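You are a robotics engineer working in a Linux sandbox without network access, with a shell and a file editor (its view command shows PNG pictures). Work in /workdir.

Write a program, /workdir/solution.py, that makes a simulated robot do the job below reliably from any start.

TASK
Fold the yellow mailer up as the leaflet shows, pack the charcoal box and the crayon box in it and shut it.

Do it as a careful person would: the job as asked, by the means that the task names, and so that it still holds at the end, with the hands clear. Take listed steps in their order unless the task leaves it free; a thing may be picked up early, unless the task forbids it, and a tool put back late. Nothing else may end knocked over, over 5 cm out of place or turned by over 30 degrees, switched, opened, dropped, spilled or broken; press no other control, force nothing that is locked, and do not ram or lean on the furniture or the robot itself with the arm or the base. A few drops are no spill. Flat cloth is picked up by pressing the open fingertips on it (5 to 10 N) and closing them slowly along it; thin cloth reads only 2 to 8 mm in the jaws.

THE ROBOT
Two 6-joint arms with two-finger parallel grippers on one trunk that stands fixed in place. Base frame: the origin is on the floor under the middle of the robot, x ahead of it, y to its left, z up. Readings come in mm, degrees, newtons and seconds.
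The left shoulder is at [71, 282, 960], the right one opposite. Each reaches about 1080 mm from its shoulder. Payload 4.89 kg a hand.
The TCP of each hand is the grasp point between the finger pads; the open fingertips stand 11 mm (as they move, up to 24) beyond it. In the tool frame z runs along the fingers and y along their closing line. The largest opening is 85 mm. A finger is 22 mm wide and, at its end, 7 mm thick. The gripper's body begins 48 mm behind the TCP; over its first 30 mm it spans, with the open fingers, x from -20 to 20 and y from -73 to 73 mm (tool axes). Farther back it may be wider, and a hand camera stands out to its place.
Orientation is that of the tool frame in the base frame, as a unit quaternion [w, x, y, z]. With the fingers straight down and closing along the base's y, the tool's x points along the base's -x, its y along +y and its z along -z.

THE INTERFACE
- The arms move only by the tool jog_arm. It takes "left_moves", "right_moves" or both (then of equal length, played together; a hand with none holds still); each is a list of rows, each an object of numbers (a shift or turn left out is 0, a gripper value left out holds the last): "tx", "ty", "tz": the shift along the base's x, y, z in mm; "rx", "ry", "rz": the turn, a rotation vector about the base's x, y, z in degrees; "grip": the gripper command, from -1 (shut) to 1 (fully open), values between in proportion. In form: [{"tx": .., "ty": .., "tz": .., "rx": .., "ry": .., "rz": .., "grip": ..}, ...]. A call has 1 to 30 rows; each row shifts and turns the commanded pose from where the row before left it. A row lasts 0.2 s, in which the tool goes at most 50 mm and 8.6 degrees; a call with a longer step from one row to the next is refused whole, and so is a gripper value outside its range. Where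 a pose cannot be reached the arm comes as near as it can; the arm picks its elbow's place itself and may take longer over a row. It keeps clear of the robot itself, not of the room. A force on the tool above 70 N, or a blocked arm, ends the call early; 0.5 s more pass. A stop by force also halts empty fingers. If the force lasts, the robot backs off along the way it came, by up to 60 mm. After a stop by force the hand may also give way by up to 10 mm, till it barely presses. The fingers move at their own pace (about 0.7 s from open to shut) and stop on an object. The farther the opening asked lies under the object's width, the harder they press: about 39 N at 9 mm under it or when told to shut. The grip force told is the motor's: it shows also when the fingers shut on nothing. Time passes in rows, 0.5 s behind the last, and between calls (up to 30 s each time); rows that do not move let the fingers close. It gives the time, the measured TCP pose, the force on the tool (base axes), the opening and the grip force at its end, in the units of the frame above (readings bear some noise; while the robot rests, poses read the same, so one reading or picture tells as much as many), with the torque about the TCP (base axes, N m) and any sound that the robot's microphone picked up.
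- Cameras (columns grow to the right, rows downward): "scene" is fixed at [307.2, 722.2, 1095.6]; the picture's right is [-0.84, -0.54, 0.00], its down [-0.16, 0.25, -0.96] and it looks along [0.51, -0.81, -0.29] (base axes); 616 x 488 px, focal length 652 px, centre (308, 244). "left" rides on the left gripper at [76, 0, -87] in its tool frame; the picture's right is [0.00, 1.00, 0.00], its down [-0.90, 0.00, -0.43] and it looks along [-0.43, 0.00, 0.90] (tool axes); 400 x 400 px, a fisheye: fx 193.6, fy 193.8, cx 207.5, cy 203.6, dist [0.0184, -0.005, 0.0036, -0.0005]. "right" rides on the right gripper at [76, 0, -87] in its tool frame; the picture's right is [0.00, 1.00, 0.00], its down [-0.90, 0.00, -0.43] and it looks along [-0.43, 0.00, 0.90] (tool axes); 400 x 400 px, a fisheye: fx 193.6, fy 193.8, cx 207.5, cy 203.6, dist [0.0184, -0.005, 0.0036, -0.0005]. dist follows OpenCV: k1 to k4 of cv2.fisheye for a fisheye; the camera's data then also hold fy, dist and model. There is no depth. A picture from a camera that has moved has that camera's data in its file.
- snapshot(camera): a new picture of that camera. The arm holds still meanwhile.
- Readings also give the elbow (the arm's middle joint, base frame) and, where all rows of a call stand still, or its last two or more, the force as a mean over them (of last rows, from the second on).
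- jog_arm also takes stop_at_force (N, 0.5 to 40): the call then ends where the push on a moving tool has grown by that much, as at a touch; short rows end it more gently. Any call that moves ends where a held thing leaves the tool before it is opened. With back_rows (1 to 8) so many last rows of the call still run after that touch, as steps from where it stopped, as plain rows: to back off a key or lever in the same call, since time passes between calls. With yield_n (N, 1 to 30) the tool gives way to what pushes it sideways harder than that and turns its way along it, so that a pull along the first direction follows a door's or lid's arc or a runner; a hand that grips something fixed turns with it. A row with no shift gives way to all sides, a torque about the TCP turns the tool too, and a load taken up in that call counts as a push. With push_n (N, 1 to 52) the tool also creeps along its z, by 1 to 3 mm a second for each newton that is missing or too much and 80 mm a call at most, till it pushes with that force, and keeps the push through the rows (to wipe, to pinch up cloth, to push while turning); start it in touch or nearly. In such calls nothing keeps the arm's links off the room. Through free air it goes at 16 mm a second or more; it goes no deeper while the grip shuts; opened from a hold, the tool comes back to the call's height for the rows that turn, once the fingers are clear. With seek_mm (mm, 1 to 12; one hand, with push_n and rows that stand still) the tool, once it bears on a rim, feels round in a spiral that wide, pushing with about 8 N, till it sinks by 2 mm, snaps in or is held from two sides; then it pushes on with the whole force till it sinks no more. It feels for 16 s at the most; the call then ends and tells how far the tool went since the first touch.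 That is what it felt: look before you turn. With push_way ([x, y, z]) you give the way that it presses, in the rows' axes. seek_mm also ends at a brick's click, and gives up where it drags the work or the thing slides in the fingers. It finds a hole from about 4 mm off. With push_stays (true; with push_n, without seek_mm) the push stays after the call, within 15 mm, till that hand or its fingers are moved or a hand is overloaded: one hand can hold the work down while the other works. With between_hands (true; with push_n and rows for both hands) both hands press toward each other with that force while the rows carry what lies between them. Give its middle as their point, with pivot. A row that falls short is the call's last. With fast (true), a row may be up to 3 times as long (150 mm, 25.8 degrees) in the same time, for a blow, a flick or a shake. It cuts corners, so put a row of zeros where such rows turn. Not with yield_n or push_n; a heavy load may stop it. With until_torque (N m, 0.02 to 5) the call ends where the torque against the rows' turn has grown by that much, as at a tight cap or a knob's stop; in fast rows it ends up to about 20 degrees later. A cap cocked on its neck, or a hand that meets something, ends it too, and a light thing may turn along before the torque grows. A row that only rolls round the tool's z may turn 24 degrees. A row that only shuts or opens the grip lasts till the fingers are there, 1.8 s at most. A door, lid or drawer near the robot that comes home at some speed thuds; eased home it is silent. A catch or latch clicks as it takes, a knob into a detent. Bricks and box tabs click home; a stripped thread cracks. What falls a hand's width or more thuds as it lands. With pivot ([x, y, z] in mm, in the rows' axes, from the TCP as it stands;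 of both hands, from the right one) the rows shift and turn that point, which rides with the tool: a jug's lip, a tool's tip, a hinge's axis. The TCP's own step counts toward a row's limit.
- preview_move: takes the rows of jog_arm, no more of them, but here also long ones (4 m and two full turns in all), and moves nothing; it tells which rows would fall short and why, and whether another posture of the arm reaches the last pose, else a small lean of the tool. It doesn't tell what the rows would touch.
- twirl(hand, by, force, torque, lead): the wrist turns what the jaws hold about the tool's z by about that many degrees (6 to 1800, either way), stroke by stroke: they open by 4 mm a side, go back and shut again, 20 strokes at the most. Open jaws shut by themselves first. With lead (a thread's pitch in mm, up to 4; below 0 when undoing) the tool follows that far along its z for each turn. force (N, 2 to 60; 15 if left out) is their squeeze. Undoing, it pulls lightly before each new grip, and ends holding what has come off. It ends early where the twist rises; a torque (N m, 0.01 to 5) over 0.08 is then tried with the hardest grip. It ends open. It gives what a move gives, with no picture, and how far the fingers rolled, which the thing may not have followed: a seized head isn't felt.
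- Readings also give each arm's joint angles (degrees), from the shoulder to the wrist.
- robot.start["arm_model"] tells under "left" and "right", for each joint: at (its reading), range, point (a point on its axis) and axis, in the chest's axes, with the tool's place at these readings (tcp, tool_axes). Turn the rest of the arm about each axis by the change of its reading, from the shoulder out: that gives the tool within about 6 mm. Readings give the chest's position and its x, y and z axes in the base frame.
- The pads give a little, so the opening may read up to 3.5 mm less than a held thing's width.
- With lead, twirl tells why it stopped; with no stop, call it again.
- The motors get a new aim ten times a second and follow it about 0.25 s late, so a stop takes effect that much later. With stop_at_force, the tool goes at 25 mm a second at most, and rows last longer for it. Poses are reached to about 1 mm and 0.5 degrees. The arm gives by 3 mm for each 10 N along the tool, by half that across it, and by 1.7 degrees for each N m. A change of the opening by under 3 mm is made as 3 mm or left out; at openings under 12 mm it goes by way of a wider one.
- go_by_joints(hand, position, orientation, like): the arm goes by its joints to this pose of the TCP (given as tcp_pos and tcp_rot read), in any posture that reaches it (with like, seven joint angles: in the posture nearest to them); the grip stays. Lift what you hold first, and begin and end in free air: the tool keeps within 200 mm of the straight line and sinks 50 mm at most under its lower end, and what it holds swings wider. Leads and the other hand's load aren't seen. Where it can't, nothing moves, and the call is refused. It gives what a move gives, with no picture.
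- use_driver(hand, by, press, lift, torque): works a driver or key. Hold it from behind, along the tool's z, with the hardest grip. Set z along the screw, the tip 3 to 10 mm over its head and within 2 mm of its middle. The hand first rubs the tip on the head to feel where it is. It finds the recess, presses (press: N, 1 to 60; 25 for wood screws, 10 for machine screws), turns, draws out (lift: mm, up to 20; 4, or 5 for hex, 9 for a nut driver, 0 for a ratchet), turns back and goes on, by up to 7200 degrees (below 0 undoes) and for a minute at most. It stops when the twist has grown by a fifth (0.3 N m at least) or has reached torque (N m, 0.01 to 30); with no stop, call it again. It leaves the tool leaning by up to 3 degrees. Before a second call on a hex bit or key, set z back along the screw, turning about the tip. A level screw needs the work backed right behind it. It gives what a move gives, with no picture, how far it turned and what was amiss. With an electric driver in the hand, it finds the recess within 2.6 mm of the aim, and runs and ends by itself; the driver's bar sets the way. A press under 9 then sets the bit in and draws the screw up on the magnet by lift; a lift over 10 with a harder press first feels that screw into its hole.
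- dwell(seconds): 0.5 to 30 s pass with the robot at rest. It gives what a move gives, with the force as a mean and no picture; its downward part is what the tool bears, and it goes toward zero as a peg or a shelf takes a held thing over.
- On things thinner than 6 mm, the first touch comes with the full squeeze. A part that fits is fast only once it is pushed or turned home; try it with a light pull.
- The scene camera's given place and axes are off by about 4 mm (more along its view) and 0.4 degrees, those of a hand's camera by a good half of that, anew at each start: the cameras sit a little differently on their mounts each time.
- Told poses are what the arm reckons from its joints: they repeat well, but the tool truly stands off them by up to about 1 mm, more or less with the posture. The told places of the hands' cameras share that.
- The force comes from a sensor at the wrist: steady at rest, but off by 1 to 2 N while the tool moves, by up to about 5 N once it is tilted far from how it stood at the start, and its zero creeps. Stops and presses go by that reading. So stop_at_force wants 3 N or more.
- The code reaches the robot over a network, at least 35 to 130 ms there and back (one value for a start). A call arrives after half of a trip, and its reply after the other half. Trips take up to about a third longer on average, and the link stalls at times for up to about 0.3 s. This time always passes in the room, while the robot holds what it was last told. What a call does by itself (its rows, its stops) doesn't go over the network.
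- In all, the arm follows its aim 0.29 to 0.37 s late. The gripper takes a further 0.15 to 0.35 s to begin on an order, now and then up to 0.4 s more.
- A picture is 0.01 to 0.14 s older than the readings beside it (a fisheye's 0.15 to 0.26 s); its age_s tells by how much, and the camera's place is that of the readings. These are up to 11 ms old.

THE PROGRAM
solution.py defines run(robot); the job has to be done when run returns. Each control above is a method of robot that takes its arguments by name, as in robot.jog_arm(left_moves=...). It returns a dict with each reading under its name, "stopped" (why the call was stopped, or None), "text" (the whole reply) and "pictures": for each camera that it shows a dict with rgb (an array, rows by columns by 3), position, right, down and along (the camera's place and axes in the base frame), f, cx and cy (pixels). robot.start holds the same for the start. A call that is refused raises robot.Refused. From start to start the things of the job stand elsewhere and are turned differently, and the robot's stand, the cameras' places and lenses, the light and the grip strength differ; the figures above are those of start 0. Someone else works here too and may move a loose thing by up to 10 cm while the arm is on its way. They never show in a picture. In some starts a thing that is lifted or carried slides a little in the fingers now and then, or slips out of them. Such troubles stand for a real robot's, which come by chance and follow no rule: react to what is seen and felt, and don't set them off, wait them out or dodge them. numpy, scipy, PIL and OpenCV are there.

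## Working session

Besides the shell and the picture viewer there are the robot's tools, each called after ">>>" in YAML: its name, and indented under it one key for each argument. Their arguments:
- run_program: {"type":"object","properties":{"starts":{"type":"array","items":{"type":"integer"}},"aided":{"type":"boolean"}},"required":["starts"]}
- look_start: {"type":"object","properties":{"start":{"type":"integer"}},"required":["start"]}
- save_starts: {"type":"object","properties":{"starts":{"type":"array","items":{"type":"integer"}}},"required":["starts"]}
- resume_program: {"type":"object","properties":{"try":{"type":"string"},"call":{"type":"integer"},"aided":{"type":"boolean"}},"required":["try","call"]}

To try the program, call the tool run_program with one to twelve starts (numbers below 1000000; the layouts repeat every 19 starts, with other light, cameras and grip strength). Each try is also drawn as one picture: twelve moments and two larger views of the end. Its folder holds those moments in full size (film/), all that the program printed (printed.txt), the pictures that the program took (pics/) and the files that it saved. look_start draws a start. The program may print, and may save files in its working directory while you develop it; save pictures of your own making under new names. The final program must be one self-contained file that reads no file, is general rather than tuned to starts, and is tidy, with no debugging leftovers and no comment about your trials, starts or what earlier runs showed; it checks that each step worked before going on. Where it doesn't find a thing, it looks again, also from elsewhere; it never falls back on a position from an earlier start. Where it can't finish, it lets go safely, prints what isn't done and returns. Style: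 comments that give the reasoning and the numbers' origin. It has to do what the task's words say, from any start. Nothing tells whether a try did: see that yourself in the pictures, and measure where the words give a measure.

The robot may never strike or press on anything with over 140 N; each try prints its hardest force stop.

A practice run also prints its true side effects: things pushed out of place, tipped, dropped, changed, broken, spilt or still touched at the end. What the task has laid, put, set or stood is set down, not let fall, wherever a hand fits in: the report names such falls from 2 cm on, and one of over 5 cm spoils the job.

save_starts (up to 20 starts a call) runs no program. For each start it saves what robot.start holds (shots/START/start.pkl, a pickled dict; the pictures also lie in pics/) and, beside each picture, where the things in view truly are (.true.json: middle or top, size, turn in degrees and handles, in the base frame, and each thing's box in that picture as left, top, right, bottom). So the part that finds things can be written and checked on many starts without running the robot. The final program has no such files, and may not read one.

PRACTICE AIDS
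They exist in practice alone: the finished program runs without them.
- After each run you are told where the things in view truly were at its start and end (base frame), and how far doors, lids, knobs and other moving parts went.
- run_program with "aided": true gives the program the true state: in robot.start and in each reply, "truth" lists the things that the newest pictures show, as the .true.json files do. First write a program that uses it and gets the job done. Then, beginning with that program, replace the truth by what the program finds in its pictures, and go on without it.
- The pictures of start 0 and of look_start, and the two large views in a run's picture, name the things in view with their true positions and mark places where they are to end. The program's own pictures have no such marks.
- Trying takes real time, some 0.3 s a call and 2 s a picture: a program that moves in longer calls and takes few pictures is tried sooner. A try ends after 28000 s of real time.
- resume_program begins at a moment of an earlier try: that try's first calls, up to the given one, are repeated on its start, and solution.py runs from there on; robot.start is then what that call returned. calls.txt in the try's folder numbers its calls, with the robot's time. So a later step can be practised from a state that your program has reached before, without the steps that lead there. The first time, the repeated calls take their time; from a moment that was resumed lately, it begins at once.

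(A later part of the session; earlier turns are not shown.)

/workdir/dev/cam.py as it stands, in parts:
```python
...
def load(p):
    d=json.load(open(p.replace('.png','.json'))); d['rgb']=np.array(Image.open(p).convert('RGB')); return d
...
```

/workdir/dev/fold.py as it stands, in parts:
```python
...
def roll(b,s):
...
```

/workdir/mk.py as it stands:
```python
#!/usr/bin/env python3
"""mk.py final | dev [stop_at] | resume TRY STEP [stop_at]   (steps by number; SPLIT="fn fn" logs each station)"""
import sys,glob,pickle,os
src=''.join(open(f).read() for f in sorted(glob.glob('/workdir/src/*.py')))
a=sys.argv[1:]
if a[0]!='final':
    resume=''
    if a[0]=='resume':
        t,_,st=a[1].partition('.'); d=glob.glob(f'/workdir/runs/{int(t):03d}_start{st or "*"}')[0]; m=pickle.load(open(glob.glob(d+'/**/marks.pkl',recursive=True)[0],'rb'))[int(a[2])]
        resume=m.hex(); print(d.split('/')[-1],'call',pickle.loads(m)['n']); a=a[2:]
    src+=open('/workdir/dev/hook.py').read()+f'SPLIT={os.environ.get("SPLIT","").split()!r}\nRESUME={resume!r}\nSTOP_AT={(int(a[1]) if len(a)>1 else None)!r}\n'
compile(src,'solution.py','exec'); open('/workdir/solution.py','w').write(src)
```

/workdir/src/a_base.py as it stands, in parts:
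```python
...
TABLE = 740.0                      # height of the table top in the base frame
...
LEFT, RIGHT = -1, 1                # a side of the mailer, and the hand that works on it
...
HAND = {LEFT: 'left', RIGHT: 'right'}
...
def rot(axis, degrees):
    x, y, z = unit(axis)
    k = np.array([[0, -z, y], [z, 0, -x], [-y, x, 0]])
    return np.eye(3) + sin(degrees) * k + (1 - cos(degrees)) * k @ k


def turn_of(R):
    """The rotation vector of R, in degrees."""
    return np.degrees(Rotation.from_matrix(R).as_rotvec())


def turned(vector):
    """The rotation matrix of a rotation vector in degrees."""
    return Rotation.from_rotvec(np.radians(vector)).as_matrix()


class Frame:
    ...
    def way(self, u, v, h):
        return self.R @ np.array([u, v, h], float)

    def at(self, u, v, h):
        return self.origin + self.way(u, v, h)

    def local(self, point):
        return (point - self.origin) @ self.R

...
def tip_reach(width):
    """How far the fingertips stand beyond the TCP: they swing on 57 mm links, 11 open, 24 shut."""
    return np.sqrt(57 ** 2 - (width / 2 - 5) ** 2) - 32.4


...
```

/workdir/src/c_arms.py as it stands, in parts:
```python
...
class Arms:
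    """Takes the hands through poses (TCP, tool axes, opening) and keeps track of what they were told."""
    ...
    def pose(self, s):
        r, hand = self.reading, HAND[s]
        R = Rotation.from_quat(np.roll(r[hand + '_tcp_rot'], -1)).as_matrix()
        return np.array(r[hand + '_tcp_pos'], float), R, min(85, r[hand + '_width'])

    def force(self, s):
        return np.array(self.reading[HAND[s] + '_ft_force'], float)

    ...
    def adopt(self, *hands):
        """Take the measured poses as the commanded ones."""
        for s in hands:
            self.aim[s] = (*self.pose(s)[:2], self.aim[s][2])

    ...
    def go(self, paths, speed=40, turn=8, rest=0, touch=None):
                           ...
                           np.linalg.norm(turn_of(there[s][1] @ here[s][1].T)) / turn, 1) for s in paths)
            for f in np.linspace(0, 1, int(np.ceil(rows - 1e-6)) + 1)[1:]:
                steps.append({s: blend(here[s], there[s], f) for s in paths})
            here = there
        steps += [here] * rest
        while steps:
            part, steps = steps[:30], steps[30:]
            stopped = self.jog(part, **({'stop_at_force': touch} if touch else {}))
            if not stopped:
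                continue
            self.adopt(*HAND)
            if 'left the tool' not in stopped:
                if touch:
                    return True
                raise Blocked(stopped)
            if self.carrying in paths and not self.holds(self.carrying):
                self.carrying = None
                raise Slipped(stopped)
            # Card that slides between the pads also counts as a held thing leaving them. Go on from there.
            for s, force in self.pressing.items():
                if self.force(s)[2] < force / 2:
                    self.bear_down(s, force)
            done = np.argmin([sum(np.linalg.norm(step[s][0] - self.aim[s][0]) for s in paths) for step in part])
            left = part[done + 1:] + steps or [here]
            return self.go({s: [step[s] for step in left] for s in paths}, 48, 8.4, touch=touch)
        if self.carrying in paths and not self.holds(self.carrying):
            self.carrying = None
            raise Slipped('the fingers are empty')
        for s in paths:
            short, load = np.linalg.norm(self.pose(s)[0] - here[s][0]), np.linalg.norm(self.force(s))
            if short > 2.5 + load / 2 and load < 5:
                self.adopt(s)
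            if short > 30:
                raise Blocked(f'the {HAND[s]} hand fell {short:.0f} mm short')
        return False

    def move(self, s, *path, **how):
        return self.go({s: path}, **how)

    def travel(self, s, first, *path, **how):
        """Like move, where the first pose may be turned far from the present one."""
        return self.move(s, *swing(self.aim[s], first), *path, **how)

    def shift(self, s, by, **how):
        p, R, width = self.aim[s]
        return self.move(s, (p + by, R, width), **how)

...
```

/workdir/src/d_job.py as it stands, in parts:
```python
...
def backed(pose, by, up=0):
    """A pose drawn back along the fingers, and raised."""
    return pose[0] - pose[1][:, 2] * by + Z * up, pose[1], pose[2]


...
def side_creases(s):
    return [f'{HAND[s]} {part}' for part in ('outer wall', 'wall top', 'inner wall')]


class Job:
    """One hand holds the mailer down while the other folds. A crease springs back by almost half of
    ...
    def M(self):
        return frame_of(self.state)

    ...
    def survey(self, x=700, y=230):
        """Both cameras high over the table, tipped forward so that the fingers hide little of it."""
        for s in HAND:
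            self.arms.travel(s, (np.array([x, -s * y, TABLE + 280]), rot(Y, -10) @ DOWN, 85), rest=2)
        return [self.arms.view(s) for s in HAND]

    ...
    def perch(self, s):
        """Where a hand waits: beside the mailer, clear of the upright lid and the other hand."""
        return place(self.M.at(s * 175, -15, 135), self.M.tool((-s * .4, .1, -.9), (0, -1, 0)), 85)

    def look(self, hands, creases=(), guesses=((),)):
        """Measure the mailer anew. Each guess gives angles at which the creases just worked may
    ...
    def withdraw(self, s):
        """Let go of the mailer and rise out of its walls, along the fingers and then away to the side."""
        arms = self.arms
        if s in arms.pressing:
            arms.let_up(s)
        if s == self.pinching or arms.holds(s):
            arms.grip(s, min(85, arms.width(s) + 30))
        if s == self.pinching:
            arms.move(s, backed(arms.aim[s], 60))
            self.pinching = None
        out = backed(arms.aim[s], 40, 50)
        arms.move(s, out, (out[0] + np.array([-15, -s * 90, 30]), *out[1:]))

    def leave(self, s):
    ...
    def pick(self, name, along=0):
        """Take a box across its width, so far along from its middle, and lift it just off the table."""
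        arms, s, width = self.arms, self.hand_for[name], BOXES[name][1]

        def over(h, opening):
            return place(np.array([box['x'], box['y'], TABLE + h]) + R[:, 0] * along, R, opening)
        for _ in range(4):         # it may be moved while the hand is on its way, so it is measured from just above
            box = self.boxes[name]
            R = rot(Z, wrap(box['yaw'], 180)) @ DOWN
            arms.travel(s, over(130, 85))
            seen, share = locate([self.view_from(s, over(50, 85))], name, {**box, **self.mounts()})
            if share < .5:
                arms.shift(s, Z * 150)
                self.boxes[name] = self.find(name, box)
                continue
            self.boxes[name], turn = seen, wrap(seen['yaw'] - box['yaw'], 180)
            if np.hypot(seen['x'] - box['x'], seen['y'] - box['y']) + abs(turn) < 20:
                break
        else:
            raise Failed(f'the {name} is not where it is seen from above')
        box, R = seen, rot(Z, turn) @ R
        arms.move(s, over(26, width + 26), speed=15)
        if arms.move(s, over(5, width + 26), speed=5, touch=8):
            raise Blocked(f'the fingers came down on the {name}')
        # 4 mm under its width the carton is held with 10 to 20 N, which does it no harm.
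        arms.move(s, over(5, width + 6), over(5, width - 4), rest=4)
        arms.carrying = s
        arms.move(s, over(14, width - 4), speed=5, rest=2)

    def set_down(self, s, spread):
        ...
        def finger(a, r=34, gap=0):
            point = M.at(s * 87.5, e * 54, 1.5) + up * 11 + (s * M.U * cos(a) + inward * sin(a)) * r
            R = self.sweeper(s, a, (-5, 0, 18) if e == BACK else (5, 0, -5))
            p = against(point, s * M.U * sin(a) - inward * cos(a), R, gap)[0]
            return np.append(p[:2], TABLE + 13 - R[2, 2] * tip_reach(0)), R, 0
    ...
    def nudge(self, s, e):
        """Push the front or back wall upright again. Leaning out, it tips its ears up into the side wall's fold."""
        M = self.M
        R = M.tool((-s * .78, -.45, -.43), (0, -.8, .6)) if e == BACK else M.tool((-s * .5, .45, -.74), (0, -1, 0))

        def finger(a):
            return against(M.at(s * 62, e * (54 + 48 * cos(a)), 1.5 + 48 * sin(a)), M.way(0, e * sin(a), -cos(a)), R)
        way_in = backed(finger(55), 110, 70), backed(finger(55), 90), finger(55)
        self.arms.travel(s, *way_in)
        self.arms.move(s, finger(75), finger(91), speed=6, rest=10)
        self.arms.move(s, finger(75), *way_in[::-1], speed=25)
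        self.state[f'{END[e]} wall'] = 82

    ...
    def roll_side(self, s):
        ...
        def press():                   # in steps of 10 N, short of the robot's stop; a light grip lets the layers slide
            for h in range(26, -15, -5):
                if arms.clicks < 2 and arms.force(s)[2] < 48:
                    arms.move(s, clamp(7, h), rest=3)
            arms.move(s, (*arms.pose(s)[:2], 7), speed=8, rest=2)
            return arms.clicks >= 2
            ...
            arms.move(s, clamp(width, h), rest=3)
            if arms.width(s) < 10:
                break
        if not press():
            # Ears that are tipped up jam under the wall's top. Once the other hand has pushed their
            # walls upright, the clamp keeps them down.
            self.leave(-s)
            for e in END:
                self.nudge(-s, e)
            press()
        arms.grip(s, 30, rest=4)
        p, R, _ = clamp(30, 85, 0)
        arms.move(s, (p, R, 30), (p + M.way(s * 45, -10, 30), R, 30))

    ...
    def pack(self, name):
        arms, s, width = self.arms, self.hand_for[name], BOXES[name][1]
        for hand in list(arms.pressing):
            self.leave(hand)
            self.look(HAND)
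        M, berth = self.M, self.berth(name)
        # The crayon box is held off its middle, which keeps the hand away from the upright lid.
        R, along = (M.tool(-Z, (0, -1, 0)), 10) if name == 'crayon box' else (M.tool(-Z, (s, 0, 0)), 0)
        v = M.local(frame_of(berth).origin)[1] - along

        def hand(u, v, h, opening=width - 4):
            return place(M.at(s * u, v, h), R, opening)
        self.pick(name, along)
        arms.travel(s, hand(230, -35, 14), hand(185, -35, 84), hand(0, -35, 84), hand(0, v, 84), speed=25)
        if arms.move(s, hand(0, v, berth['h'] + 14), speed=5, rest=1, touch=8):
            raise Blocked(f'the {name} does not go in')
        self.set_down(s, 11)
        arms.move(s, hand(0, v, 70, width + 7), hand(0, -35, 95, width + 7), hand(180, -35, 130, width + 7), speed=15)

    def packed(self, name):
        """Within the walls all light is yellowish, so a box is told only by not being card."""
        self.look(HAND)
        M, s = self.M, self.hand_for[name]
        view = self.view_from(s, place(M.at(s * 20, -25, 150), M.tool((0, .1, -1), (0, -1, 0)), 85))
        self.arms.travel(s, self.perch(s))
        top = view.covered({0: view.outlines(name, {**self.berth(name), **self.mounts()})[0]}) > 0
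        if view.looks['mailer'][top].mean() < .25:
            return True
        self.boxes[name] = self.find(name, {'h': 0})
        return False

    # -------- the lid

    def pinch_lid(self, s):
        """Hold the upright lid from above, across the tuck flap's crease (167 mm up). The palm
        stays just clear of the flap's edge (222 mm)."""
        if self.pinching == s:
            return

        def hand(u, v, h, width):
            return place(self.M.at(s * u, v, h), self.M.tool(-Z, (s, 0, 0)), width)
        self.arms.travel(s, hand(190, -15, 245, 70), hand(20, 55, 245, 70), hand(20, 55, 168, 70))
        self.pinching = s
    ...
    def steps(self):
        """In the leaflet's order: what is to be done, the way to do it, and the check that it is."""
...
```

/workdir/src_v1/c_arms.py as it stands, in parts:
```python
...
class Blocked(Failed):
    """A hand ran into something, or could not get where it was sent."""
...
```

View /workdir/runs/042_start10/film.png

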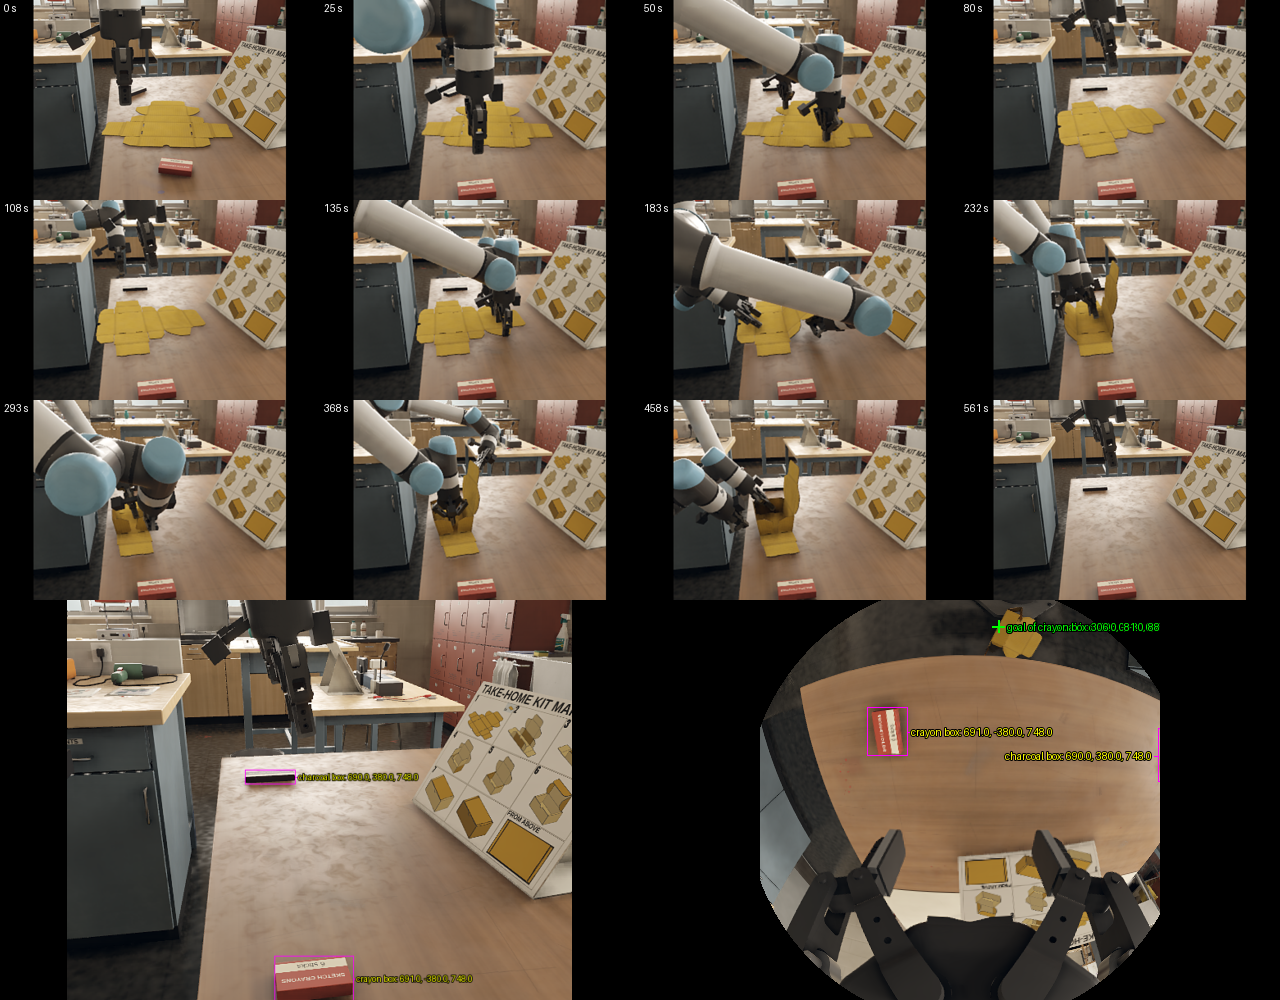

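```bash
cd /workdir && ls runs/042_start10 runs/042_start10/film; grep -nE '^ *(19[5-9]|20[0-9]|21[0-2])[ :.]' runs/042_start10/calls.txt | cut -c1-420; grep -E '^(202|205|210) ' runs/042_start10/log.txt
```

```text
runs/042_start10:
calls.txt
film
film.png
fits.pkl
log.txt
marks.pkl
pics
printed.txt
solution.py

runs/042_start10/film:
00_0s.png
01_25s.png
02_50s.png
03_80s.png
04_108s.png
05_135s.png
06_183s.png
07_232s.png
08_293s.png
09_368s.png
10_458s.png
11_561s.png
195:195 447.5 s jog_arm
196:196 449.0 s jog_arm
197:197 451.0 s jog_arm
198:198 454.1 s jog_arm
199:199 457.6 s jog_arm
200:200 461.7 s jog_arm
201:201 464.4 s jog_arm
202:202 467.0 s jog_arm
203:203 469.7 s jog_arm
204:204 471.6 s jog_arm
205:205 472.7 s jog_arm
206:206 476.5 s jog_arm
207:207 476.6 s snapshot
208:208 480.8 s jog_arm
209:209 480.9 s snapshot
210:210 486.9 s jog_arm
211:211 488.8 s jog_arm
212:212 491.5 s jog_arm
202 nudge R w0.0/18N l0,-1,7 r-3,-1,-4  TEXT right hand out of reach, approached as far as the arm can: row 9 (row 9: joint 3 at its end (1 is at the shoul
205 withdraw R w0.0/18N r-3,-1,-4  TEXT right hand out of reach, approached as far as the arm can: row 1 (row 1: joint 3 at its end (1 is at the shoul
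210 hold R r0,0,3 @=306,-83,-23,t87 HEARD thud STOP stopped in row 23 (right hand): the force on the tool passed its limit at 131 N (the readi TEXT stopped in row 23 (right hand): the force on the tool passed its limit at 131 N (the readings are from after t
```

```bash
cd /workdir && ls dev shots | head -80; python3 -c "
import pickle,glob
s=pickle.load(open(sorted(glob.glob('shots/*/start.pkl'))[0],'rb'))
import pprint; pprint.pprint(s['arm_model'],width=200,compact=True)"; grep -l -i "arm_model" dev/* 2>/dev/null
```

```text
dev:
cam.py
e1.py
e2.py
e3.py
e4.py
e5.py
e6.py
e7.py
e8.py
e9.py
evalm.py
fold.py
hook.py
last.sh
lg.sh
lib.py
lid.py
m.py
mont.py
off.py
pack.py
setup.py
sum.sh
t_measure.py
variants.py
x1.py

shots:
0
1
10
11
12
13
14
15
16
17
18
2
3
4
5
6
7
8
9
{'left': {'at': [-4.54, 15.17, 0.0, 87.71, 102.88, 90.0, -4.54],
          'axis': [[0.0, 0.0, -1.0], [-0.0792, 0.9969, 0.0], [0.0, 0.0, 0.0], [-0.0792, 0.9969, 0.0], [0.0792, -0.9969, 0.0], [0.9969, 0.0792, 0.0001], [-0.0001, 0.0, 1.0]],
          'point': [[60.0, 420.0, 0.0], [70.9, 282.4, 0.0], [70.9, 282.4, 0.0], [171.4, 421.8, 410.2], [552.3, 452.1, 322.8], [562.4, 325.5, 322.8], [662.1, 333.4, 222.9]],
          'range': [[-170.0, 170.0], [-95.0, 112.0], [0.0, 0.0], [2.0, 164.0], [-66.0, 273.0], [-170.0, 170.0], [-175.0, 175.0]],
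          'slides': [False, False, False, False, False, False, False],
          'tcp': [662.1, 333.4, 80.8],
          'tool_axes': [[-1.0, 0.0, -0.0001], [0.0, 1.0, 0.0], [0.0001, 0.0, -1.0]]},
 'right': {'at': [2.73, 0.28, 0.0, 101.48, 101.79, 90.01, 2.71],
           'axis': [[0.0, 0.0, 1.0], [-0.0476, 0.9989, 0.0], [0.0, 0.0, 0.0], [-0.0476, 0.9989, 0.0], [0.0476, -0.9989, 0.0], [-0.9989, -0.0476, -0.0004], [0.0004, -0.0002, -1.0]],
           'point': [[60.0, -420.0, 0.0], [53.4, -282.2, 0.0], [53.4, -282.2, 0.0], [61.8, -412.9, 425.0], [445.1, -394.6, 345.1], [439.0, -267.8, 345.1], [539.0, -263.0, 245.1]],
           'range': [[-170.0, 170.0], [-95.0, 112.0], [0.0, 0.0], [2.0, 164.0], [-66.0, 273.0], [-170.0, 170.0], [-175.0, 175.0]],
           'slides': [False, False, False, False, False, False, False],
           'tcp': [539.0, -263.1, 103.1],
           'tool_axes': [[-1.0, -0.0004, -0.0004], [-0.0004, 1.0, -0.0002], [0.0004, -0.0002, -1.0]]}}
```

```bash
cd /workdir && cat > dev/kin.py <<'E'
"""kin.py : run the job's moves on a bare kinematic robot; margins to joint ends per method"""
import os,sys; os.environ['OMP_NUM_THREADS']=os.environ['OPENBLAS_NUM_THREADS']='1'
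import glob,pickle
for f in sorted(glob.glob('/workdir/src/*.py')): exec(open(f).read())
S=pickle.load(open('/workdir/shots/0/start.pkl','rb'))
class Arm:
    def __init__(a,h):
        m=S['arm_model'][h]; k=[0,1,3,4,5,6]
        a.at,a.ax,a.pt,a.rg=(np.array(m[n],float)[k] for n in('at','axis','point','range')); a.pt=a.pt+(0,0,960)
        a.tcp=np.array(m['tcp'])+(0,0,960); a.R0=np.array(m['tool_axes']).T; a.q=a.at.copy(); a.p,a.R=a.fk(a.q)[:2]; a.w=85
    def fk(a,q):
        R=np.eye(3); t=np.zeros(3); A=[];P=[]
        for i in range(6):
            A.append(R@a.ax[i]); P.append(R@a.pt[i]+t); r=rot(a.ax[i],q[i]-a.at[i]); t=t+R@(a.pt[i]-r@a.pt[i]); R=R@r
        return R@a.tcp+t,R@a.R0,np.array(A),np.array(P)
    def ik(a):
        for _ in range(25):
            p,R,A,P=a.fk(a.q); e=np.r_[a.p-p,np.radians(turn_of(a.R@R.T))*200]
            if abs(e).max()<.3: break
            J=np.c_[np.cross(A,p-P),A*200].T
            a.q=np.clip(a.q+np.degrees(np.linalg.solve(J.T@J+25*np.eye(6),J.T@e)).clip(-10,10),*a.rg.T)
        return np.linalg.norm(e),P
class Fake:
    class Refused(Exception): pass
    def __init__(s): s.a={h:Arm(h) for h in('left','right')}; s.f={h:np.zeros(3) for h in s.a}; s.log={}; s.heard=None; s.start=s.read(); s.tag=''
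    def read(s):
        r={'stopped':None,'heard':s.heard}
        for h,a in s.a.items(): r.update({h+'_tcp_pos':a.p,h+'_tcp_rot':np.roll(Rotation.from_matrix(a.R).as_quat(),1),h+'_width':max(a.w,3),h+'_finger_force':5 if s.job and s.job.arms.carrying else 0,h+'_ft_force':s.f[h]})
        return r
    job=None
    def dwell(s,**k): return s.read()
    def jog_arm(s,**k):
        f=sys._getframe(1); names=[]
        while f:
            if isinstance(f.f_locals.get('self'),Job) and f.f_code.co_name[0]!='<': names.append(f.f_code.co_name)
            f=f.f_back
        for h,a in s.a.items():
            for row in k.get(h+'_moves',[]):
                a.p=a.p+[row[c] for c in('tx','ty','tz')]; a.R=turned([row[c] for c in('rx','ry','rz')])@a.R; a.w=(row['grip']+1)*42.5 if 'grip' in row else a.w
                q0=a.q.copy(); e,P=a.ik(); over=P[3:,2][P[3:,0]>430]
                m=np.array([-e,a.q[2],min(abs(a.q[4]),180-abs(a.q[4])),np.minimum(a.q-a.rg[:,0],a.rg[:,1]-a.q)[[0,1,3,5]].min(),over.min()-TABLE if len(over) else 999,-abs(a.q-q0).max()])
                key=(s.tag,'/'.join(names[:2][::-1]),h); s.log[key]=np.minimum(s.log.get(key,m),m)
            if h+'_moves' in k: s.f[h]=-10*np.array(k['push_way']) if 'push_way' in k else np.zeros(3)
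        return s.read()
def one(arg):
    global locate
    x,y,yaw=arg; r=Fake(); j=r.job=Job(r); j.state={'x':x,'y':y,'yaw':yaw}
    j.boxes={'crayon box':dict(x=690,y=-380,yaw=0,h=0),'charcoal box':dict(x=690,y=380,yaw=0,h=0)}; j.hand_for={'crayon box':RIGHT,'charcoal box':LEFT}
    Arms.view=lambda *a:None; locate=lambda v,t,st:({k:v for k,v in st.items() if isinstance(k,str)},1)
    globals()['measure']=lambda v,st,g:({**st,**g[0]},1); globals()['fit']=lambda v,t,st,sp:(st,1)
    def do(tag,*fs):
        r.tag=tag
        for f in fs: f()
    j.survey(); do('cal',j.calibrate)
    for n,(w,act,check) in enumerate(j.steps()):
        if n<3: continue
        if n in(7,9): j.state.update({'front wall':78,'back wall':75})
        do(str(n),act)
        if n in (8,10):
            do(f'{n}',check); j.state.update(zip(side_creases(LEFT if n==8 else RIGHT),(50,40,72))); do(f'{n}b',act,check,act); j.arms.clicks=2
        do(str(n),(lambda:j.look(HAND)) if n in(11,12) else check)
    j.state.update({'lid':50,'tuck flap':60}); do('15b',j.shut_lid,j.lid_is_shut); j.state.update({'lid':75}); do('15c',j.shut_lid,j.lid_is_shut)
    return r.log
if __name__=='__main__':
    from multiprocessing import Pool
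    cases=[(645,0,-90),(660,-10,-83),(660,10,-97),(632,10,-83),(632,-10,-97)]
    with Pool() as p: L=p.map(one,cases)
    print('miss, elbow, wrist-from-dead, joint-end, wrist height, jump   nominal | worst')
    for k in L[0]:
        w=np.min([l[k] for l in L if k in l],0)
        if w[0]<-1 or w[1]<28 or w[2]<12 or w[3]<10 or w[4]<75 or w[5]<-25: print('%-4s %-28s %-5s'%k,L[0][k].round().astype(int).tolist(),w.round().astype(int).tolist())
E
time python3 dev/kin.py
```

```text
miss, elbow, wrist-from-dead, joint-end, wrist height, jump   nominal | worst
3    back_wall                    right [0, 40, 20, 40, 91, -4] [-515, 2, 17, 0, -99, -82]
3    look/view_from               right [0, 59, 48, 59, 212, -9] [-628, 2, 23, 0, -99, -102]
4    get_under/lift_edge          right [0, 99, 68, 74, 154, -5] [-13, 52, 68, 0, 154, -5]
4    look/view_from               right [0, 110, 66, 88, 264, -7] [-275, 51, 63, 0, 255, -7]
5    ear/sweep                    right [0, 88, 45, 64, 131, -10] [-260, 2, 45, 0, -66, -33]
5    look/view_from               right [0, 102, 48, 81, 227, -8] [-275, 37, 47, 0, 200, -8]
6    work_with/hold               right [0, 96, 67, 71, 170, -6] [-51, 43, 66, 0, 170, -7]
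7    raise_side/nudge             left  [0, 33, 38, 45, 105, -23] [-503, 2, 27, 0, -99, -119]
7    get_under/lift_edge          left  [0, 46, 45, 54, 154, -14] [-623, 2, 28, 0, -99, -166]
7    raise_side/get_under         left  [0, 103, 46, 75, 143, -8] [-47, 48, 45, 0, 127, -8]
7    raise_side                   left  [0, 105, 45, 74, 143, -2] [-82, 50, 45, 0, 128, -2]
7    look/view_from               left  [0, 109, 48, 83, 213, -8] [-275, 51, 47, 0, 191, -8]
8    roll_side/curl_in            left  [0, 96, 45, 73, 131, -6] [-58, 42, 45, 0, 125, -7]
8    roll_side                    left  [0, 98, 72, 60, 104, -6] [-57, 47, 66, 0, 104, -6]
8    leave/withdraw               right [0, 94, 76, 72, 178, -4] [-65, 37, 76, 0, 178, -7]
8    roll_side/leave              right [0, 103, 66, 90, 274, -6] [-40, 54, 66, 0, 271, -7]
8    roll_side/nudge              right [0, 33, 38, 45, 105, -23] [-472, 2, 34, 0, -170, -42]
8    look/view_from               left  [0, 110, 66, 81, 238, -6] [-275, 51, 66, 0, 238, -9]
8b   work_with/hold               right [-1, 42, 43, 52, 170, -9] [-479, 2, 39, 0, -179, -22]
8b   roll_side/curl_in            left  [0, 96, 45, 73, 163, -7] [-83, 42, 45, 0, 157, -8]
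8b   roll_side                    left  [0, 98, 71, 60, 104, -9] [-57, 47, 66, 0, 104, -10]
8b   leave/withdraw               right [0, 94, 76, 72, 178, -4] [-65, 37, 76, 0, 178, -7]
8b   roll_side/leave              right [0, 103, 66, 90, 274, -6] [-40, 54, 66, 0, 271, -7]
8b   roll_side/nudge              right [0, 33, 38, 45, 105, -23] [-472, 2, 34, 0, -170, -42]
8b   look/view_from               left  [0, 110, 66, 81, 238, -6] [-275, 51, 66, 0, 238, -9]
9    work_with/hold               left  [0, 96, 67, 71, 170, -6] [-51, 43, 66, 0, 170, -7]
9    raise_side/nudge             right [0, 33, 38, 45, 105, -23] [-472, 2, 34, 0, -170, -42]
9    get_under/lift_edge          right [0, 46, 45, 54, 154, -14] [-469, 2, 42, 0, -182, -29]
9    raise_side/get_under         right [0, 103, 46, 75, 143, -8] [-47, 48, 45, 0, 127, -8]
9    raise_side                   right [0, 105, 45, 74, 143, -2] [-82, 50, 45, 0, 128, -2]
9    look/view_from               right [0, 109, 48, 83, 213, -8] [-275, 51, 47, 0, 190, -8]
10   roll_side/curl_in            right [0, 96, 45, 73, 131, -6] [-58, 42, 45, 0, 125, -7]
10   roll_side                    right [0, 98, 72, 60, 104, -6] [-57, 47, 66, 0, 104, -6]
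10   leave/withdraw               left  [0, 94, 76, 72, 178, -4] [-65, 37, 76, 0, 178, -7]
10   roll_side/leave              left  [0, 103, 66, 90, 274, -6] [-40, 54, 66, 0, 271, -7]
10   roll_side/nudge              left  [0, 33, 38, 45, 105, -23] [-472, 2, 34, 0, -170, -42]
10   look/view_from               right [0, 110, 66, 81, 238, -6] [-275, 51, 66, 0, 238, -9]
10b  work_with/hold               left  [-1, 42, 43, 52, 170, -9] [-479, 2, 39, 0, -179, -22]
10b  roll_side/curl_in            right [0, 96, 45, 73, 163, -7] [-83, 42, 45, 0, 157, -8]
10b  roll_side                    right [0, 98, 71, 60, 104, -9] [-57, 47, 66, 0, 104, -10]
10b  leave/withdraw               left  [0, 94, 76, 72, 178, -4] [-65, 37, 76, 0, 178, -7]
10b  roll_side/leave              left  [0, 103, 66, 90, 274, -6] [-40, 54, 66, 0, 271, -7]
10b  roll_side/nudge              left  [0, 33, 38, 45, 105, -23] [-472, 2, 34, 0, -170, -42]
10b  look/view_from               right [0, 110, 66, 81, 238, -6] [-275, 51, 66, 0, 238, -9]
11   pack/pick                    right [0, 99, 69, 75, 162, -3] [-50, 54, 69, 0, 162, -4]
11   pick/view_from               right [0, 101, 90, 80, 203, -5] [-23, 57, 90, 0, 203, -5]
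11   pack                         right [0, 82, 90, 68, 178, -3] [-214, 2, 82, 0, 79, -15]
11   pack/set_down                right [0, 84, 90, 67, 167, 0] [-172, 2, 85, 0, 122, 0]
11   look/view_from               left  [0, 45, 44, 53, 229, -12] [-484, 2, 40, 0, -180, -29]
11   look/view_from               right [0, 103, 66, 90, 264, -6] [-275, 51, 66, 0, 255, -7]
12   pack/pick                    left  [0, 97, 69, 75, 164, -3] [-60, 51, 69, 0, 164, -4]
12   pick/view_from               left  [0, 99, 90, 79, 203, -5] [-32, 54, 90, 0, 200, -5]
12   pack                         left  [0, 83, 90, 70, 179, -6] [-198, 2, 90, 0, 179, -22]
12   pack/set_down                left  [0, 85, 90, 69, 185, 0] [-136, 14, 90, 0, 174, 0]
12   look/view_from               left  [0, 102, 66, 90, 264, -7] [-275, 51, 66, 0, 255, -7]
12   look/view_from               right [0, 110, 66, 90, 264, -6] [-275, 51, 66, 0, 255, -7]
13   wing/pinch_lid               right [0, 62, 68, 72, 285, -7] [-389, 2, 67, 0, -64, -18]
13   wing                         left  [0, 103, 66, 91, 287, -3] [-100, 43, 65, 0, 280, -4]
13   wing/sweep                   left  [0, 84, 45, 73, 235, -13] [-304, 2, 45, 0, 14, -27]
13   look/view_from               left  [0, 99, 47, 88, 264, -7] [-275, 29, 47, 0, 255, -7]
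14   leave/withdraw               right [0, 53, 90, 72, 321, -4] [-487, 2, 89, 0, -64, -12]
14   wing/leave                   right [0, 68, 66, 87, 274, -6] [-363, 2, 66, 0, 148, -16]
14   wing/pinch_lid               left  [0, 62, 68, 72, 285, -7] [-433, 2, 67, 0, -69, -18]
14   wing                         right [0, 103, 66, 91, 287, -3] [-100, 43, 65, 0, 280, -4]
14   wing/sweep                   right [0, 84, 45, 73, 235, -13] [-252, 2, 45, 0, 18, -27]
14   look/view_from               right [0, 99, 47, 88, 264, -7] [-275, 29, 47, 0, 255, -7]
15   hold_rim/hold                right [0, 102, 66, 79, 213, -7] [-90, 46, 66, 0, 205, -7]
15   shut_lid/bend_flap           left  [0, 66, 59, 52, 137, -6] [-420, 2, 52, 0, -69, -20]
15   shut_lid                     left  [0, 30, 63, 56, 223, -16] [-529, 2, 57, 0, -198, -28]
15   leave/withdraw               right [0, 98, 67, 80, 221, -4] [-116, 38, 67, 0, 212, -4]
15   shut_lid/leave               right [0, 103, 66, 90, 274, -7] [-107, 50, 66, 0, 271, -7]
15   look/view_from               left  [0, 86, 66, 84, 264, -6] [-282, 6, 66, 0, 255, -7]
15   look/view_from               right [0, 110, 66, 90, 264, -7] [-275, 51, 66, 0, 255, -7]
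15b  hold_rim/hold                right [0, 102, 66, 79, 213, -7] [-90, 46, 66, 0, 205, -7]
15b  shut_lid/bend_flap           left  [0, 97, 53, 52, 137, -6] [0, 65, 45, 4, 136, -6]
15b  shut_lid                     left  [0, 30, 63, 56, 223, -16] [-586, 2, 57, 0, -198, -28]
15b  leave/withdraw               right [0, 98, 67, 80, 221, -4] [-116, 38, 67, 0, 212, -4]
15b  shut_lid/leave               right [0, 103, 66, 90, 274, -7] [-107, 50, 66, 0, 271, -7]
15b  look/view_from               left  [0, 86, 66, 84, 264, -6] [-282, 6, 66, 0, 255, -7]
15b  look/view_from               right [0, 110, 66, 90, 264, -7] [-275, 51, 66, 0, 255, -7]
15c  hold_rim/hold                right [0, 102, 66, 79, 213, -7] [-90, 46, 66, 0, 205, -7]
15c  shut_lid                     left  [0, 74, 68, 73, 223, -6] [-277, 2, 68, 0, 65, -12]
15c  leave/withdraw               right [0, 98, 67, 80, 221, -4] [-116, 38, 67, 0, 212, -4]
15c  shut_lid/leave               right [0, 103, 66, 90, 274, -7] [-107, 50, 66, 0, 271, -7]
15c  look/view_from               left  [0, 86, 66, 84, 264, -6] [-282, 6, 66, 0, 255, -7]
15c  look/view_from               right [0, 110, 66, 90, 264, -7] [-275, 51, 66, 0, 255, -7]
real	0m21.992s
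user	0m36.896s
sys	0m0.159s
```

```bash
cd /workdir && python3 - <<'E'
p='dev/kin.py'; s=open(p).read()
s=s.replace("        return np.linalg.norm(e),P\n","        if np.linalg.norm(e)<1 and a.q[2]>15: a.good=a.q.copy()\n        return np.linalg.norm(e),P\n")
s=s.replace("    def ik(a):\n","    def ik(a):\n        a.q=getattr(a,'good',a.q).copy()\n")
s=s.replace("q0=a.q.copy();","q0=getattr(a,'good',a.q).copy();")
s=s.replace("J.T@e)).clip(-10,10),*a.rg.T)","J.T@e))/max(1,abs(np.degrees(np.linalg.solve(J.T@J+25*np.eye(6),J.T@e))).max()/4),*a.rg.T)").replace("range(25)","range(60)")
s=s.replace("s.log[key]=np.minimum(s.log.get(key,m),m)","s.log[key]=np.minimum(s.log.get(key,m),m)\n                if m[1]<=s.log[key][1]: s.at[key]=s.job.M.local(a.p+a.R[:,2]*tip_reach(a.w)).round().astype(int).tolist()")
s=s.replace("s.log={};","s.log={}; s.at={};").replace("    return r.log\n","    return r.log,r.at\n").replace("with Pool() as p: L=p.map(one,cases)","with Pool() as p: L,AT=zip(*p.map(one,cases))").replace("w.round().astype(int).tolist())","w.round().astype(int).tolist(),AT[0][k])")
open(p,'w').write(s)
E
time python3 dev/kin.py | head -50
```

```text
miss, elbow, wrist-from-dead, joint-end, wrist height, jump   nominal | worst
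3    back_wall                    right [0, 40, 20, 40, 91, -4] [-255, 2, 17, 9, -64, -35] [55, 130, 19]
7    raise_side/nudge             left  [0, 33, 38, 45, 105, -23] [-390, 2, 34, 1, -123, -64] [-148, 141, 151]
7    get_under/lift_edge          left  [0, 46, 45, 54, 154, -14] [0, 11, 42, 37, 154, -16] [-151, 125, 144]
8    roll_side/nudge              right [0, 33, 38, 45, 105, -23] [-391, 2, 34, 1, -123, -65] [148, 141, 151]
8b   work_with/hold               right [0, 42, 43, 52, 170, -9] [-120, 2, 40, 24, 117, -23] [146, 130, 152]
8b   roll_side/nudge              right [0, 33, 38, 45, 105, -23] [-391, 2, 34, 1, -123, -65] [148, 141, 151]
9    raise_side/nudge             right [0, 33, 38, 45, 105, -23] [-391, 2, 34, 1, -123, -65] [148, 141, 151]
9    get_under/lift_edge          right [0, 46, 45, 54, 154, -14] [0, 11, 42, 37, 154, -17] [151, 125, 144]
10   roll_side/nudge              left  [0, 33, 38, 45, 105, -23] [-390, 2, 34, 1, -123, -64] [-148, 141, 151]
10b  work_with/hold               left  [0, 42, 43, 52, 170, -9] [-120, 2, 40, 24, 118, -23] [-146, 130, 152]
10b  roll_side/nudge              left  [0, 33, 38, 45, 105, -23] [-390, 2, 34, 1, -123, -64] [-148, 141, 151]
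11   look/view_from               left  [0, 45, 44, 53, 229, -12] [-21, 2, 40, 31, 209, -17] [-155, 128, 147]
15   shut_lid                     left  [0, 30, 63, 56, 223, -16] [0, 18, 57, 50, 223, -22] [-12, 62, 221]
15b  shut_lid                     left  [0, 30, 63, 56, 223, -16] [0, 18, 57, 50, 223, -22] [-12, 62, 221]
real	0m13.564s
user	0m20.568s
sys	0m0.088s
```

```bash
cd /workdir && grep -rhoE ".{0,30}out of reach.*" runs/*/printed.txt | cut -c1-420 | sort | uniq | head -8; grep -c "TEXT.*reach" runs/04[01]*/log.txt runs/039*/log.txt | grep -v ':0'; for d in runs/041_start* runs/039_start*; do grep -oE '@=[-0-9,]+' $d/log.txt | tail -1; done | tr '\n' ' '
```

```text
t 235 mm 106 deg ['right hand out of reach, approached as far as the arm can: row 9 (row 9: joint 6 at its end (1 is at the shoulder); short by 9.0 mm and 5.0 degrees)']
@=659,0,-89 @=655,4,-89 @=653,-7,-86 @=658,-6,-86 @=647,2,-90 @=661,4,-89 @=661,6,-91 @=660,1,-91 @=657,-3,-88 @=653,-5,-88 @=653,7,-89 @=657,1,-90 @=661,-2,-91 @=656,1,-88 @=651,-3,-87 @=658,-1,-90 @=653,1,-88 @=659,-1,-90 
```

```bash
cd /workdir && sed -n '1,30p' runs/041_start16/log.txt | cut -c1-230; grep -h -B2 -A3 -E "^--- SETBACK" runs/039_start4/log.txt | cut -c1-200; grep -E '^(9|1[0-4]) ' runs/041_start16/calls.txt
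```

```text
1 survey L @=674,23,-91 B=0 F=0 Lbe=0 Lfe=0 Li=0 Lo=0 Lt=0 Lw=0 Rbe=0 Rfe=0 Ri=0 Ro=0 Rt=0 Rw=0 ch=793,271,748,59 cr=806,-187,748,-43
2 survey R 
3 survey snap 
4 survey snap 
   FIT mailer 0.81 674.1,24.3,269.4 err 0.1,1.3,0.4
   FIT crayon 0.62 806.2,-186.0,136.3 err 0.2,1.0,-0.7
   FIT charco 0.58 792.0,273.0,58.9 err -1.0,2.0,-0.1
===== 0 put the crayon box aside 4
5 pick R lid=0 tuck=0
6 view_from R 
7 view_from snap 
   FIT crayon 0.99 806.7,-188.0,136.8 err 0.7,-1.0,-0.2
8 pick R 
9 pick R 
10 pick R w48.1/19N cr=806,-187,750,-43
11 pick R w48.1/19N cr=806,-187,759,-43
12 put_aside R cr=705,-352,748,-6 STOP stopped in row 13 (right hand): the force on the tool passed its limit at 86 N (the readin TEXT stopped in row 13 (right hand): the force on the tool passed its limit at 86 N (the readings ar
--- SETBACK stopped in row 13 (right hand): the force on the tool passed its limit at 86 N (the readings are from after the stop); the commanded pose is now the measured one
13 let_go R 
14 withdraw R 
15 parked snap 
   FIT crayon 0.88 705.6,-352.1,174.0 err 0.6,-0.1,-0.0
--- AGAIN put the crayon box aside
16 pick R 
17 view_from R 
18 view_from snap 
   FIT crayon 0.95 706.0,-352.0,173.7 err 1.0,0.0,-0.3
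19 pick R 
20 pick R 
21 pick R w48.1/17N cr=706,-351,750,-7
11 pick R w48.1/18N cr=583,-314,758,-47
12 put_aside R cr=684,-378,748,-2 STOP stopped in row 9 (right hand): the held thing left the tool; the commanded pose is now the
--- SETBACK stopped in row 9 (right hand): the held thing left the tool; the commanded pose is now the measured one
13 withdraw R lid=0
14 parked snap 
   FIT crayon 0.93 684.4,-377.3,-1.6 err 0.4,0.7,0.4
9 12.5 s jog_arm
10 14.4 s jog_arm
11 16.0 s jog_arm
12 19.1 s jog_arm
13 20.1 s jog_arm
14 22.1 s jog_arm
```

```bash
cd /workdir && python3 - <<'E'
p='src/d_job.py'; s=open(p).read()
def rep(a,b):
    global s
    assert s.count(a)==1,(s.count(a),a); s=s.replace(a,b)
rep("""        out = backed(arms.aim[s], 40, 50)
        arms.move(s, out, (out[0] + np.array([-15, -s * 90, 30]), *out[1:]))
""","""        with suppress(Blocked):    # behind the lid, that may be beyond the arm's reach
            arms.move(s, backed(arms.aim[s], 40, 50))
        arms.shift(s, np.array([-15, -s * 90, 30]))
""")
rep("""        arms.move(s, over(14, width - 4), speed=5, rest=2)
""","""        arms.move(s, over(22, width - 4), speed=5, rest=2)     # should it slip, it falls just clear of the fingertips
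""")
rep("hand(230, -35, 14), hand(185, -35, 84)","hand(230, -35, 22), hand(185, -35, 84)")
rep("""        way_in = backed(finger(55), 110, 70), backed(finger(55), 90), finger(55)
""","""        way_in = [(finger(55)[0] + M.way(s * u, 0, h), R, 0) for u, h in ((130, 90), (70, 15), (0, 0))]
""")
rep("""                self.nudge(-s, e)
            press()
""","""                self.nudge(-s, e)
            arms.travel(-s, self.perch(-s))
            press()
""")
open(p,'w').write(s)
p='src/c_arms.py'; s=open(p).read()
rep("""            if not stopped:
                continue
""","""            if not stopped:
                self.keep_up(paths)
                continue
""")
rep("""        for s in paths:
            short, load = np.linalg.norm(self.pose(s)[0] - here[s][0]), np.linalg.norm(self.force(s))
            if short > 2.5 + load / 2 and load < 5:
                self.adopt(s)
            if short > 30:
                raise Blocked(f'the {HAND[s]} hand fell {short:.0f} mm short')
        return False
""","""        return False

    def keep_up(self, hands):
        \"\"\"A hand may lag behind its aim by what its load explains. Beyond that it has fallen short.\"\"\"
        for s in hands:
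            load = np.linalg.norm(self.force(s))
            short = np.linalg.norm(self.pose(s)[0] - self.aim[s][0]) - load / 2
            if short > 25:
                self.adopt(*hands)
                raise Blocked(f'the {HAND[s]} hand fell {short:.0f} mm short')
            if short > 2.5 and load < 8:
                self.adopt(s)
""")
open(p,'w').write(s)
E
sed -i 's/cases=\[.*/cases=[(655,0,-90),(668,-10,-83),(668,10,-97),(632,10,-83),(632,-10,-97)]/' dev/kin.py; python3 dev/kin.py | head -30
```

```text
miss, elbow, wrist-from-dead, joint-end, wrist height, jump   nominal | worst
3    back_wall/pinch_wing         right [0, 46, 45, 46, 137, -16] [0, 23, 45, 36, 137, -20] [77, 176, 27]
3    back_wall                    right [0, 35, 20, 38, 91, -4] [-359, 2, 17, 0, -146, -47] [55, 130, 19]
7    raise_side/nudge             left  [0, 50, 38, 46, 105, -16] [0, 18, 34, 36, 105, -27] [-192, 92, 124]
8    roll_side/nudge              right [0, 50, 38, 46, 105, -16] [0, 18, 34, 36, 105, -27] [192, 92, 124]
8b   roll_side/nudge              right [0, 50, 38, 46, 105, -16] [0, 18, 34, 36, 105, -27] [192, 92, 124]
9    raise_side/nudge             right [0, 50, 38, 46, 105, -16] [0, 18, 34, 36, 105, -27] [192, 92, 124]
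10   roll_side/nudge              left  [0, 50, 38, 46, 105, -16] [0, 18, 34, 36, 105, -27] [-192, 92, 124]
10b  roll_side/nudge              left  [0, 50, 38, 46, 105, -16] [0, 18, 34, 36, 105, -27] [-192, 92, 124]
15   shut_lid                     left  [0, 25, 64, 54, 223, -18] [0, 9, 57, 46, 223, -28] [-12, 62, 221]
15b  shut_lid                     left  [0, 25, 64, 54, 223, -18] [0, 9, 57, 46, 223, -28] [-12, 62, 221]
```

```bash
cd /workdir; ./mk.py resume 41.10 8 11
```

```text
041_start10 call 172
```

>>> resume_program:
  try: "041_start10"
  call: 172
  aided: true

```text
start 10: the program ran to its end; ended at 587 s after 84 calls; force stops 0; side effects: kit box is still touched; kit box front is still touched; picture: runs/043_start10/film.png
truly, at the start (base frame, mm): yellow mailer middle [772.0, -80.0, 741.0], turned -11.0 degrees; charcoal box middle [688.0, 325.0, 748.0], turned 42.0 degrees; yellow mailer inside top [773.0, -76.0, 743.0], turned -11.0 degrees; crayon box middle [755.0, -303.0, 748.0], turned 160.0 degrees; yellow mailer left lid wing middle [705.0, 105.0, 741.0], turned to 0.0 degrees (shut 90.0, open 0.0); yellow mailer tuck flap middle [821.0, 162.0, 741.0], turned to -0.0 degrees (shut 90.0, open 0.0); yellow mailer left front ear middle [647.0, -139.0, 741.0], turned to -0.0 degrees (shut 90.0, open 0.0); yellow mailer front wall middle [755.0, -162.0, 741.0], turned to 0.0 degrees (shut 90.0, open 0.0); yellow mailer lid middle [805.0, 84.0, 741.0], turned to -0.0 degrees (shut 90.0, open 0.0); yellow mailer left back ear middle [679.0, 24.0, 741.0], turned to 0.0 degrees (shut 90.0, open 0.0); yellow mailer right front ear middle [865.0, -183.0, 741.0], turned to -0.0 degrees (shut 90.0, open 0.0); yellow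 mailer left outer wall middle [653.0, -56.0, 741.0], turned to -0.0 degrees (shut 90.0, open 0.0); yellow mailer left wall top middle [620.0, -49.0, 741.0], turned to 0.0 degrees (shut 90.0, open 0.0); yellow mailer back wall middle [789.0, 3.0, 741.0], turned to -0.0 degrees (shut 90.0, open 0.0); yellow mailer left inner wall middle [587.0, -43.0, 741.0], turned to 0.0 degrees (shut 90.0, open 0.0); yellow mailer right lid wing middle [905.0, 64.0, 741.0], turned to 0.0 degrees (shut 90.0, open 0.0)
truly, at the end (base frame, mm): yellow mailer middle [658.0, -8.0, 741.0], turned -87.0 degrees; charcoal box middle [690.0, 380.0, 748.0], turned 0.0 degrees; yellow mailer inside top [662.0, -8.0, 743.0], turned -87.0 degrees; crayon box middle [691.0, -380.0, 748.0], turned 180.0 degrees; yellow mailer front wall middle [604.0, -12.0, 772.0], turned to 88.4 degrees (shut 90.0, open 0.0); yellow mailer left inner wall middle [654.0, 75.0, 774.0], turned to 100.1 degrees (shut 90.0, open 0.0); yellow mailer back wall middle [713.0, -5.0, 772.0], turned to 89.3 degrees (shut 90.0, open 0.0); yellow mailer left outer wall middle [653.0, 82.0, 772.0], turned to 89.6 degrees (shut 90.0, open 0.0); yellow mailer left wall top middle [653.0, 79.0, 803.0], turned to 79.1 degrees (shut 90.0, open 0.0); yellow mailer left back ear middle [684.0, 81.0, 771.0], turned to 89.5 degrees (shut 90.0, open 0.0); yellow mailer right inner wall middle [663.0, -92.0, 774.0], turned to 99.1 degrees (shut 90.0, open 0.0); yellow mailer right lid wing middle [719.0, -107.0, 855.0], turned to 3.6 degrees (shut 90.0, open 0.0); yellow mailer lid middle [715.0, -5.0, 855.0], turned to -1.1 degrees (shut 90.0, open 0.0); yellow mailer right front ear middle [633.0, -98.0, 771.0], turned to 89.5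 degrees (shut 90.0, open 0.0); yellow mailer right outer wall middle [664.0, -99.0, 772.0], turned to 89.6 degrees (shut 90.0, open 0.0); yellow mailer right wall top middle [664.0, -96.0, 803.0], turned to 80.1 degrees (shut 90.0, open 0.0)
truly, parts that move: yellow mailer left lid wing turns from 90 (shut) to 0 (open) degrees: 0 at the start, 0 to 0.1 on the way, 0.1 at the end; yellow mailer tuck flap turns from 90 (shut) to 0 (open) degrees: -0 at the start, -0 to 0.1 on the way, 0.1 at the end; yellow mailer left front ear turns from 90 (shut) to 0 (open) degrees: -0 at the start, -0 to 97.6 on the way, 89.5 at the end; yellow mailer front wall turns from 90 (shut) to 0 (open) degrees: 0 at the start, 0 to 88.4 on the way, 88.4 at the end; yellow mailer lid turns from 90 (shut) to 0 (open) degrees: -0 at the start, -1.1 to -0 on the way, -1.1 at the end; yellow mailer left back ear turns from 90 (shut) to 0 (open) degrees: 0 at the start, 0 to 105.1 on the way, 89.5 at the end; yellow mailer right front ear turns from 90 (shut) to 0 (open) degrees: -0 at the start, -0 to 90.1 on the way, 89.5 at the end; yellow mailer left outer wall turns from 90 (shut) to 0 (open) degrees: -0 at the start, -0 to 92.4 on the way, 89.6 at the end
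calls 256 real 333s step 11 again {}
```

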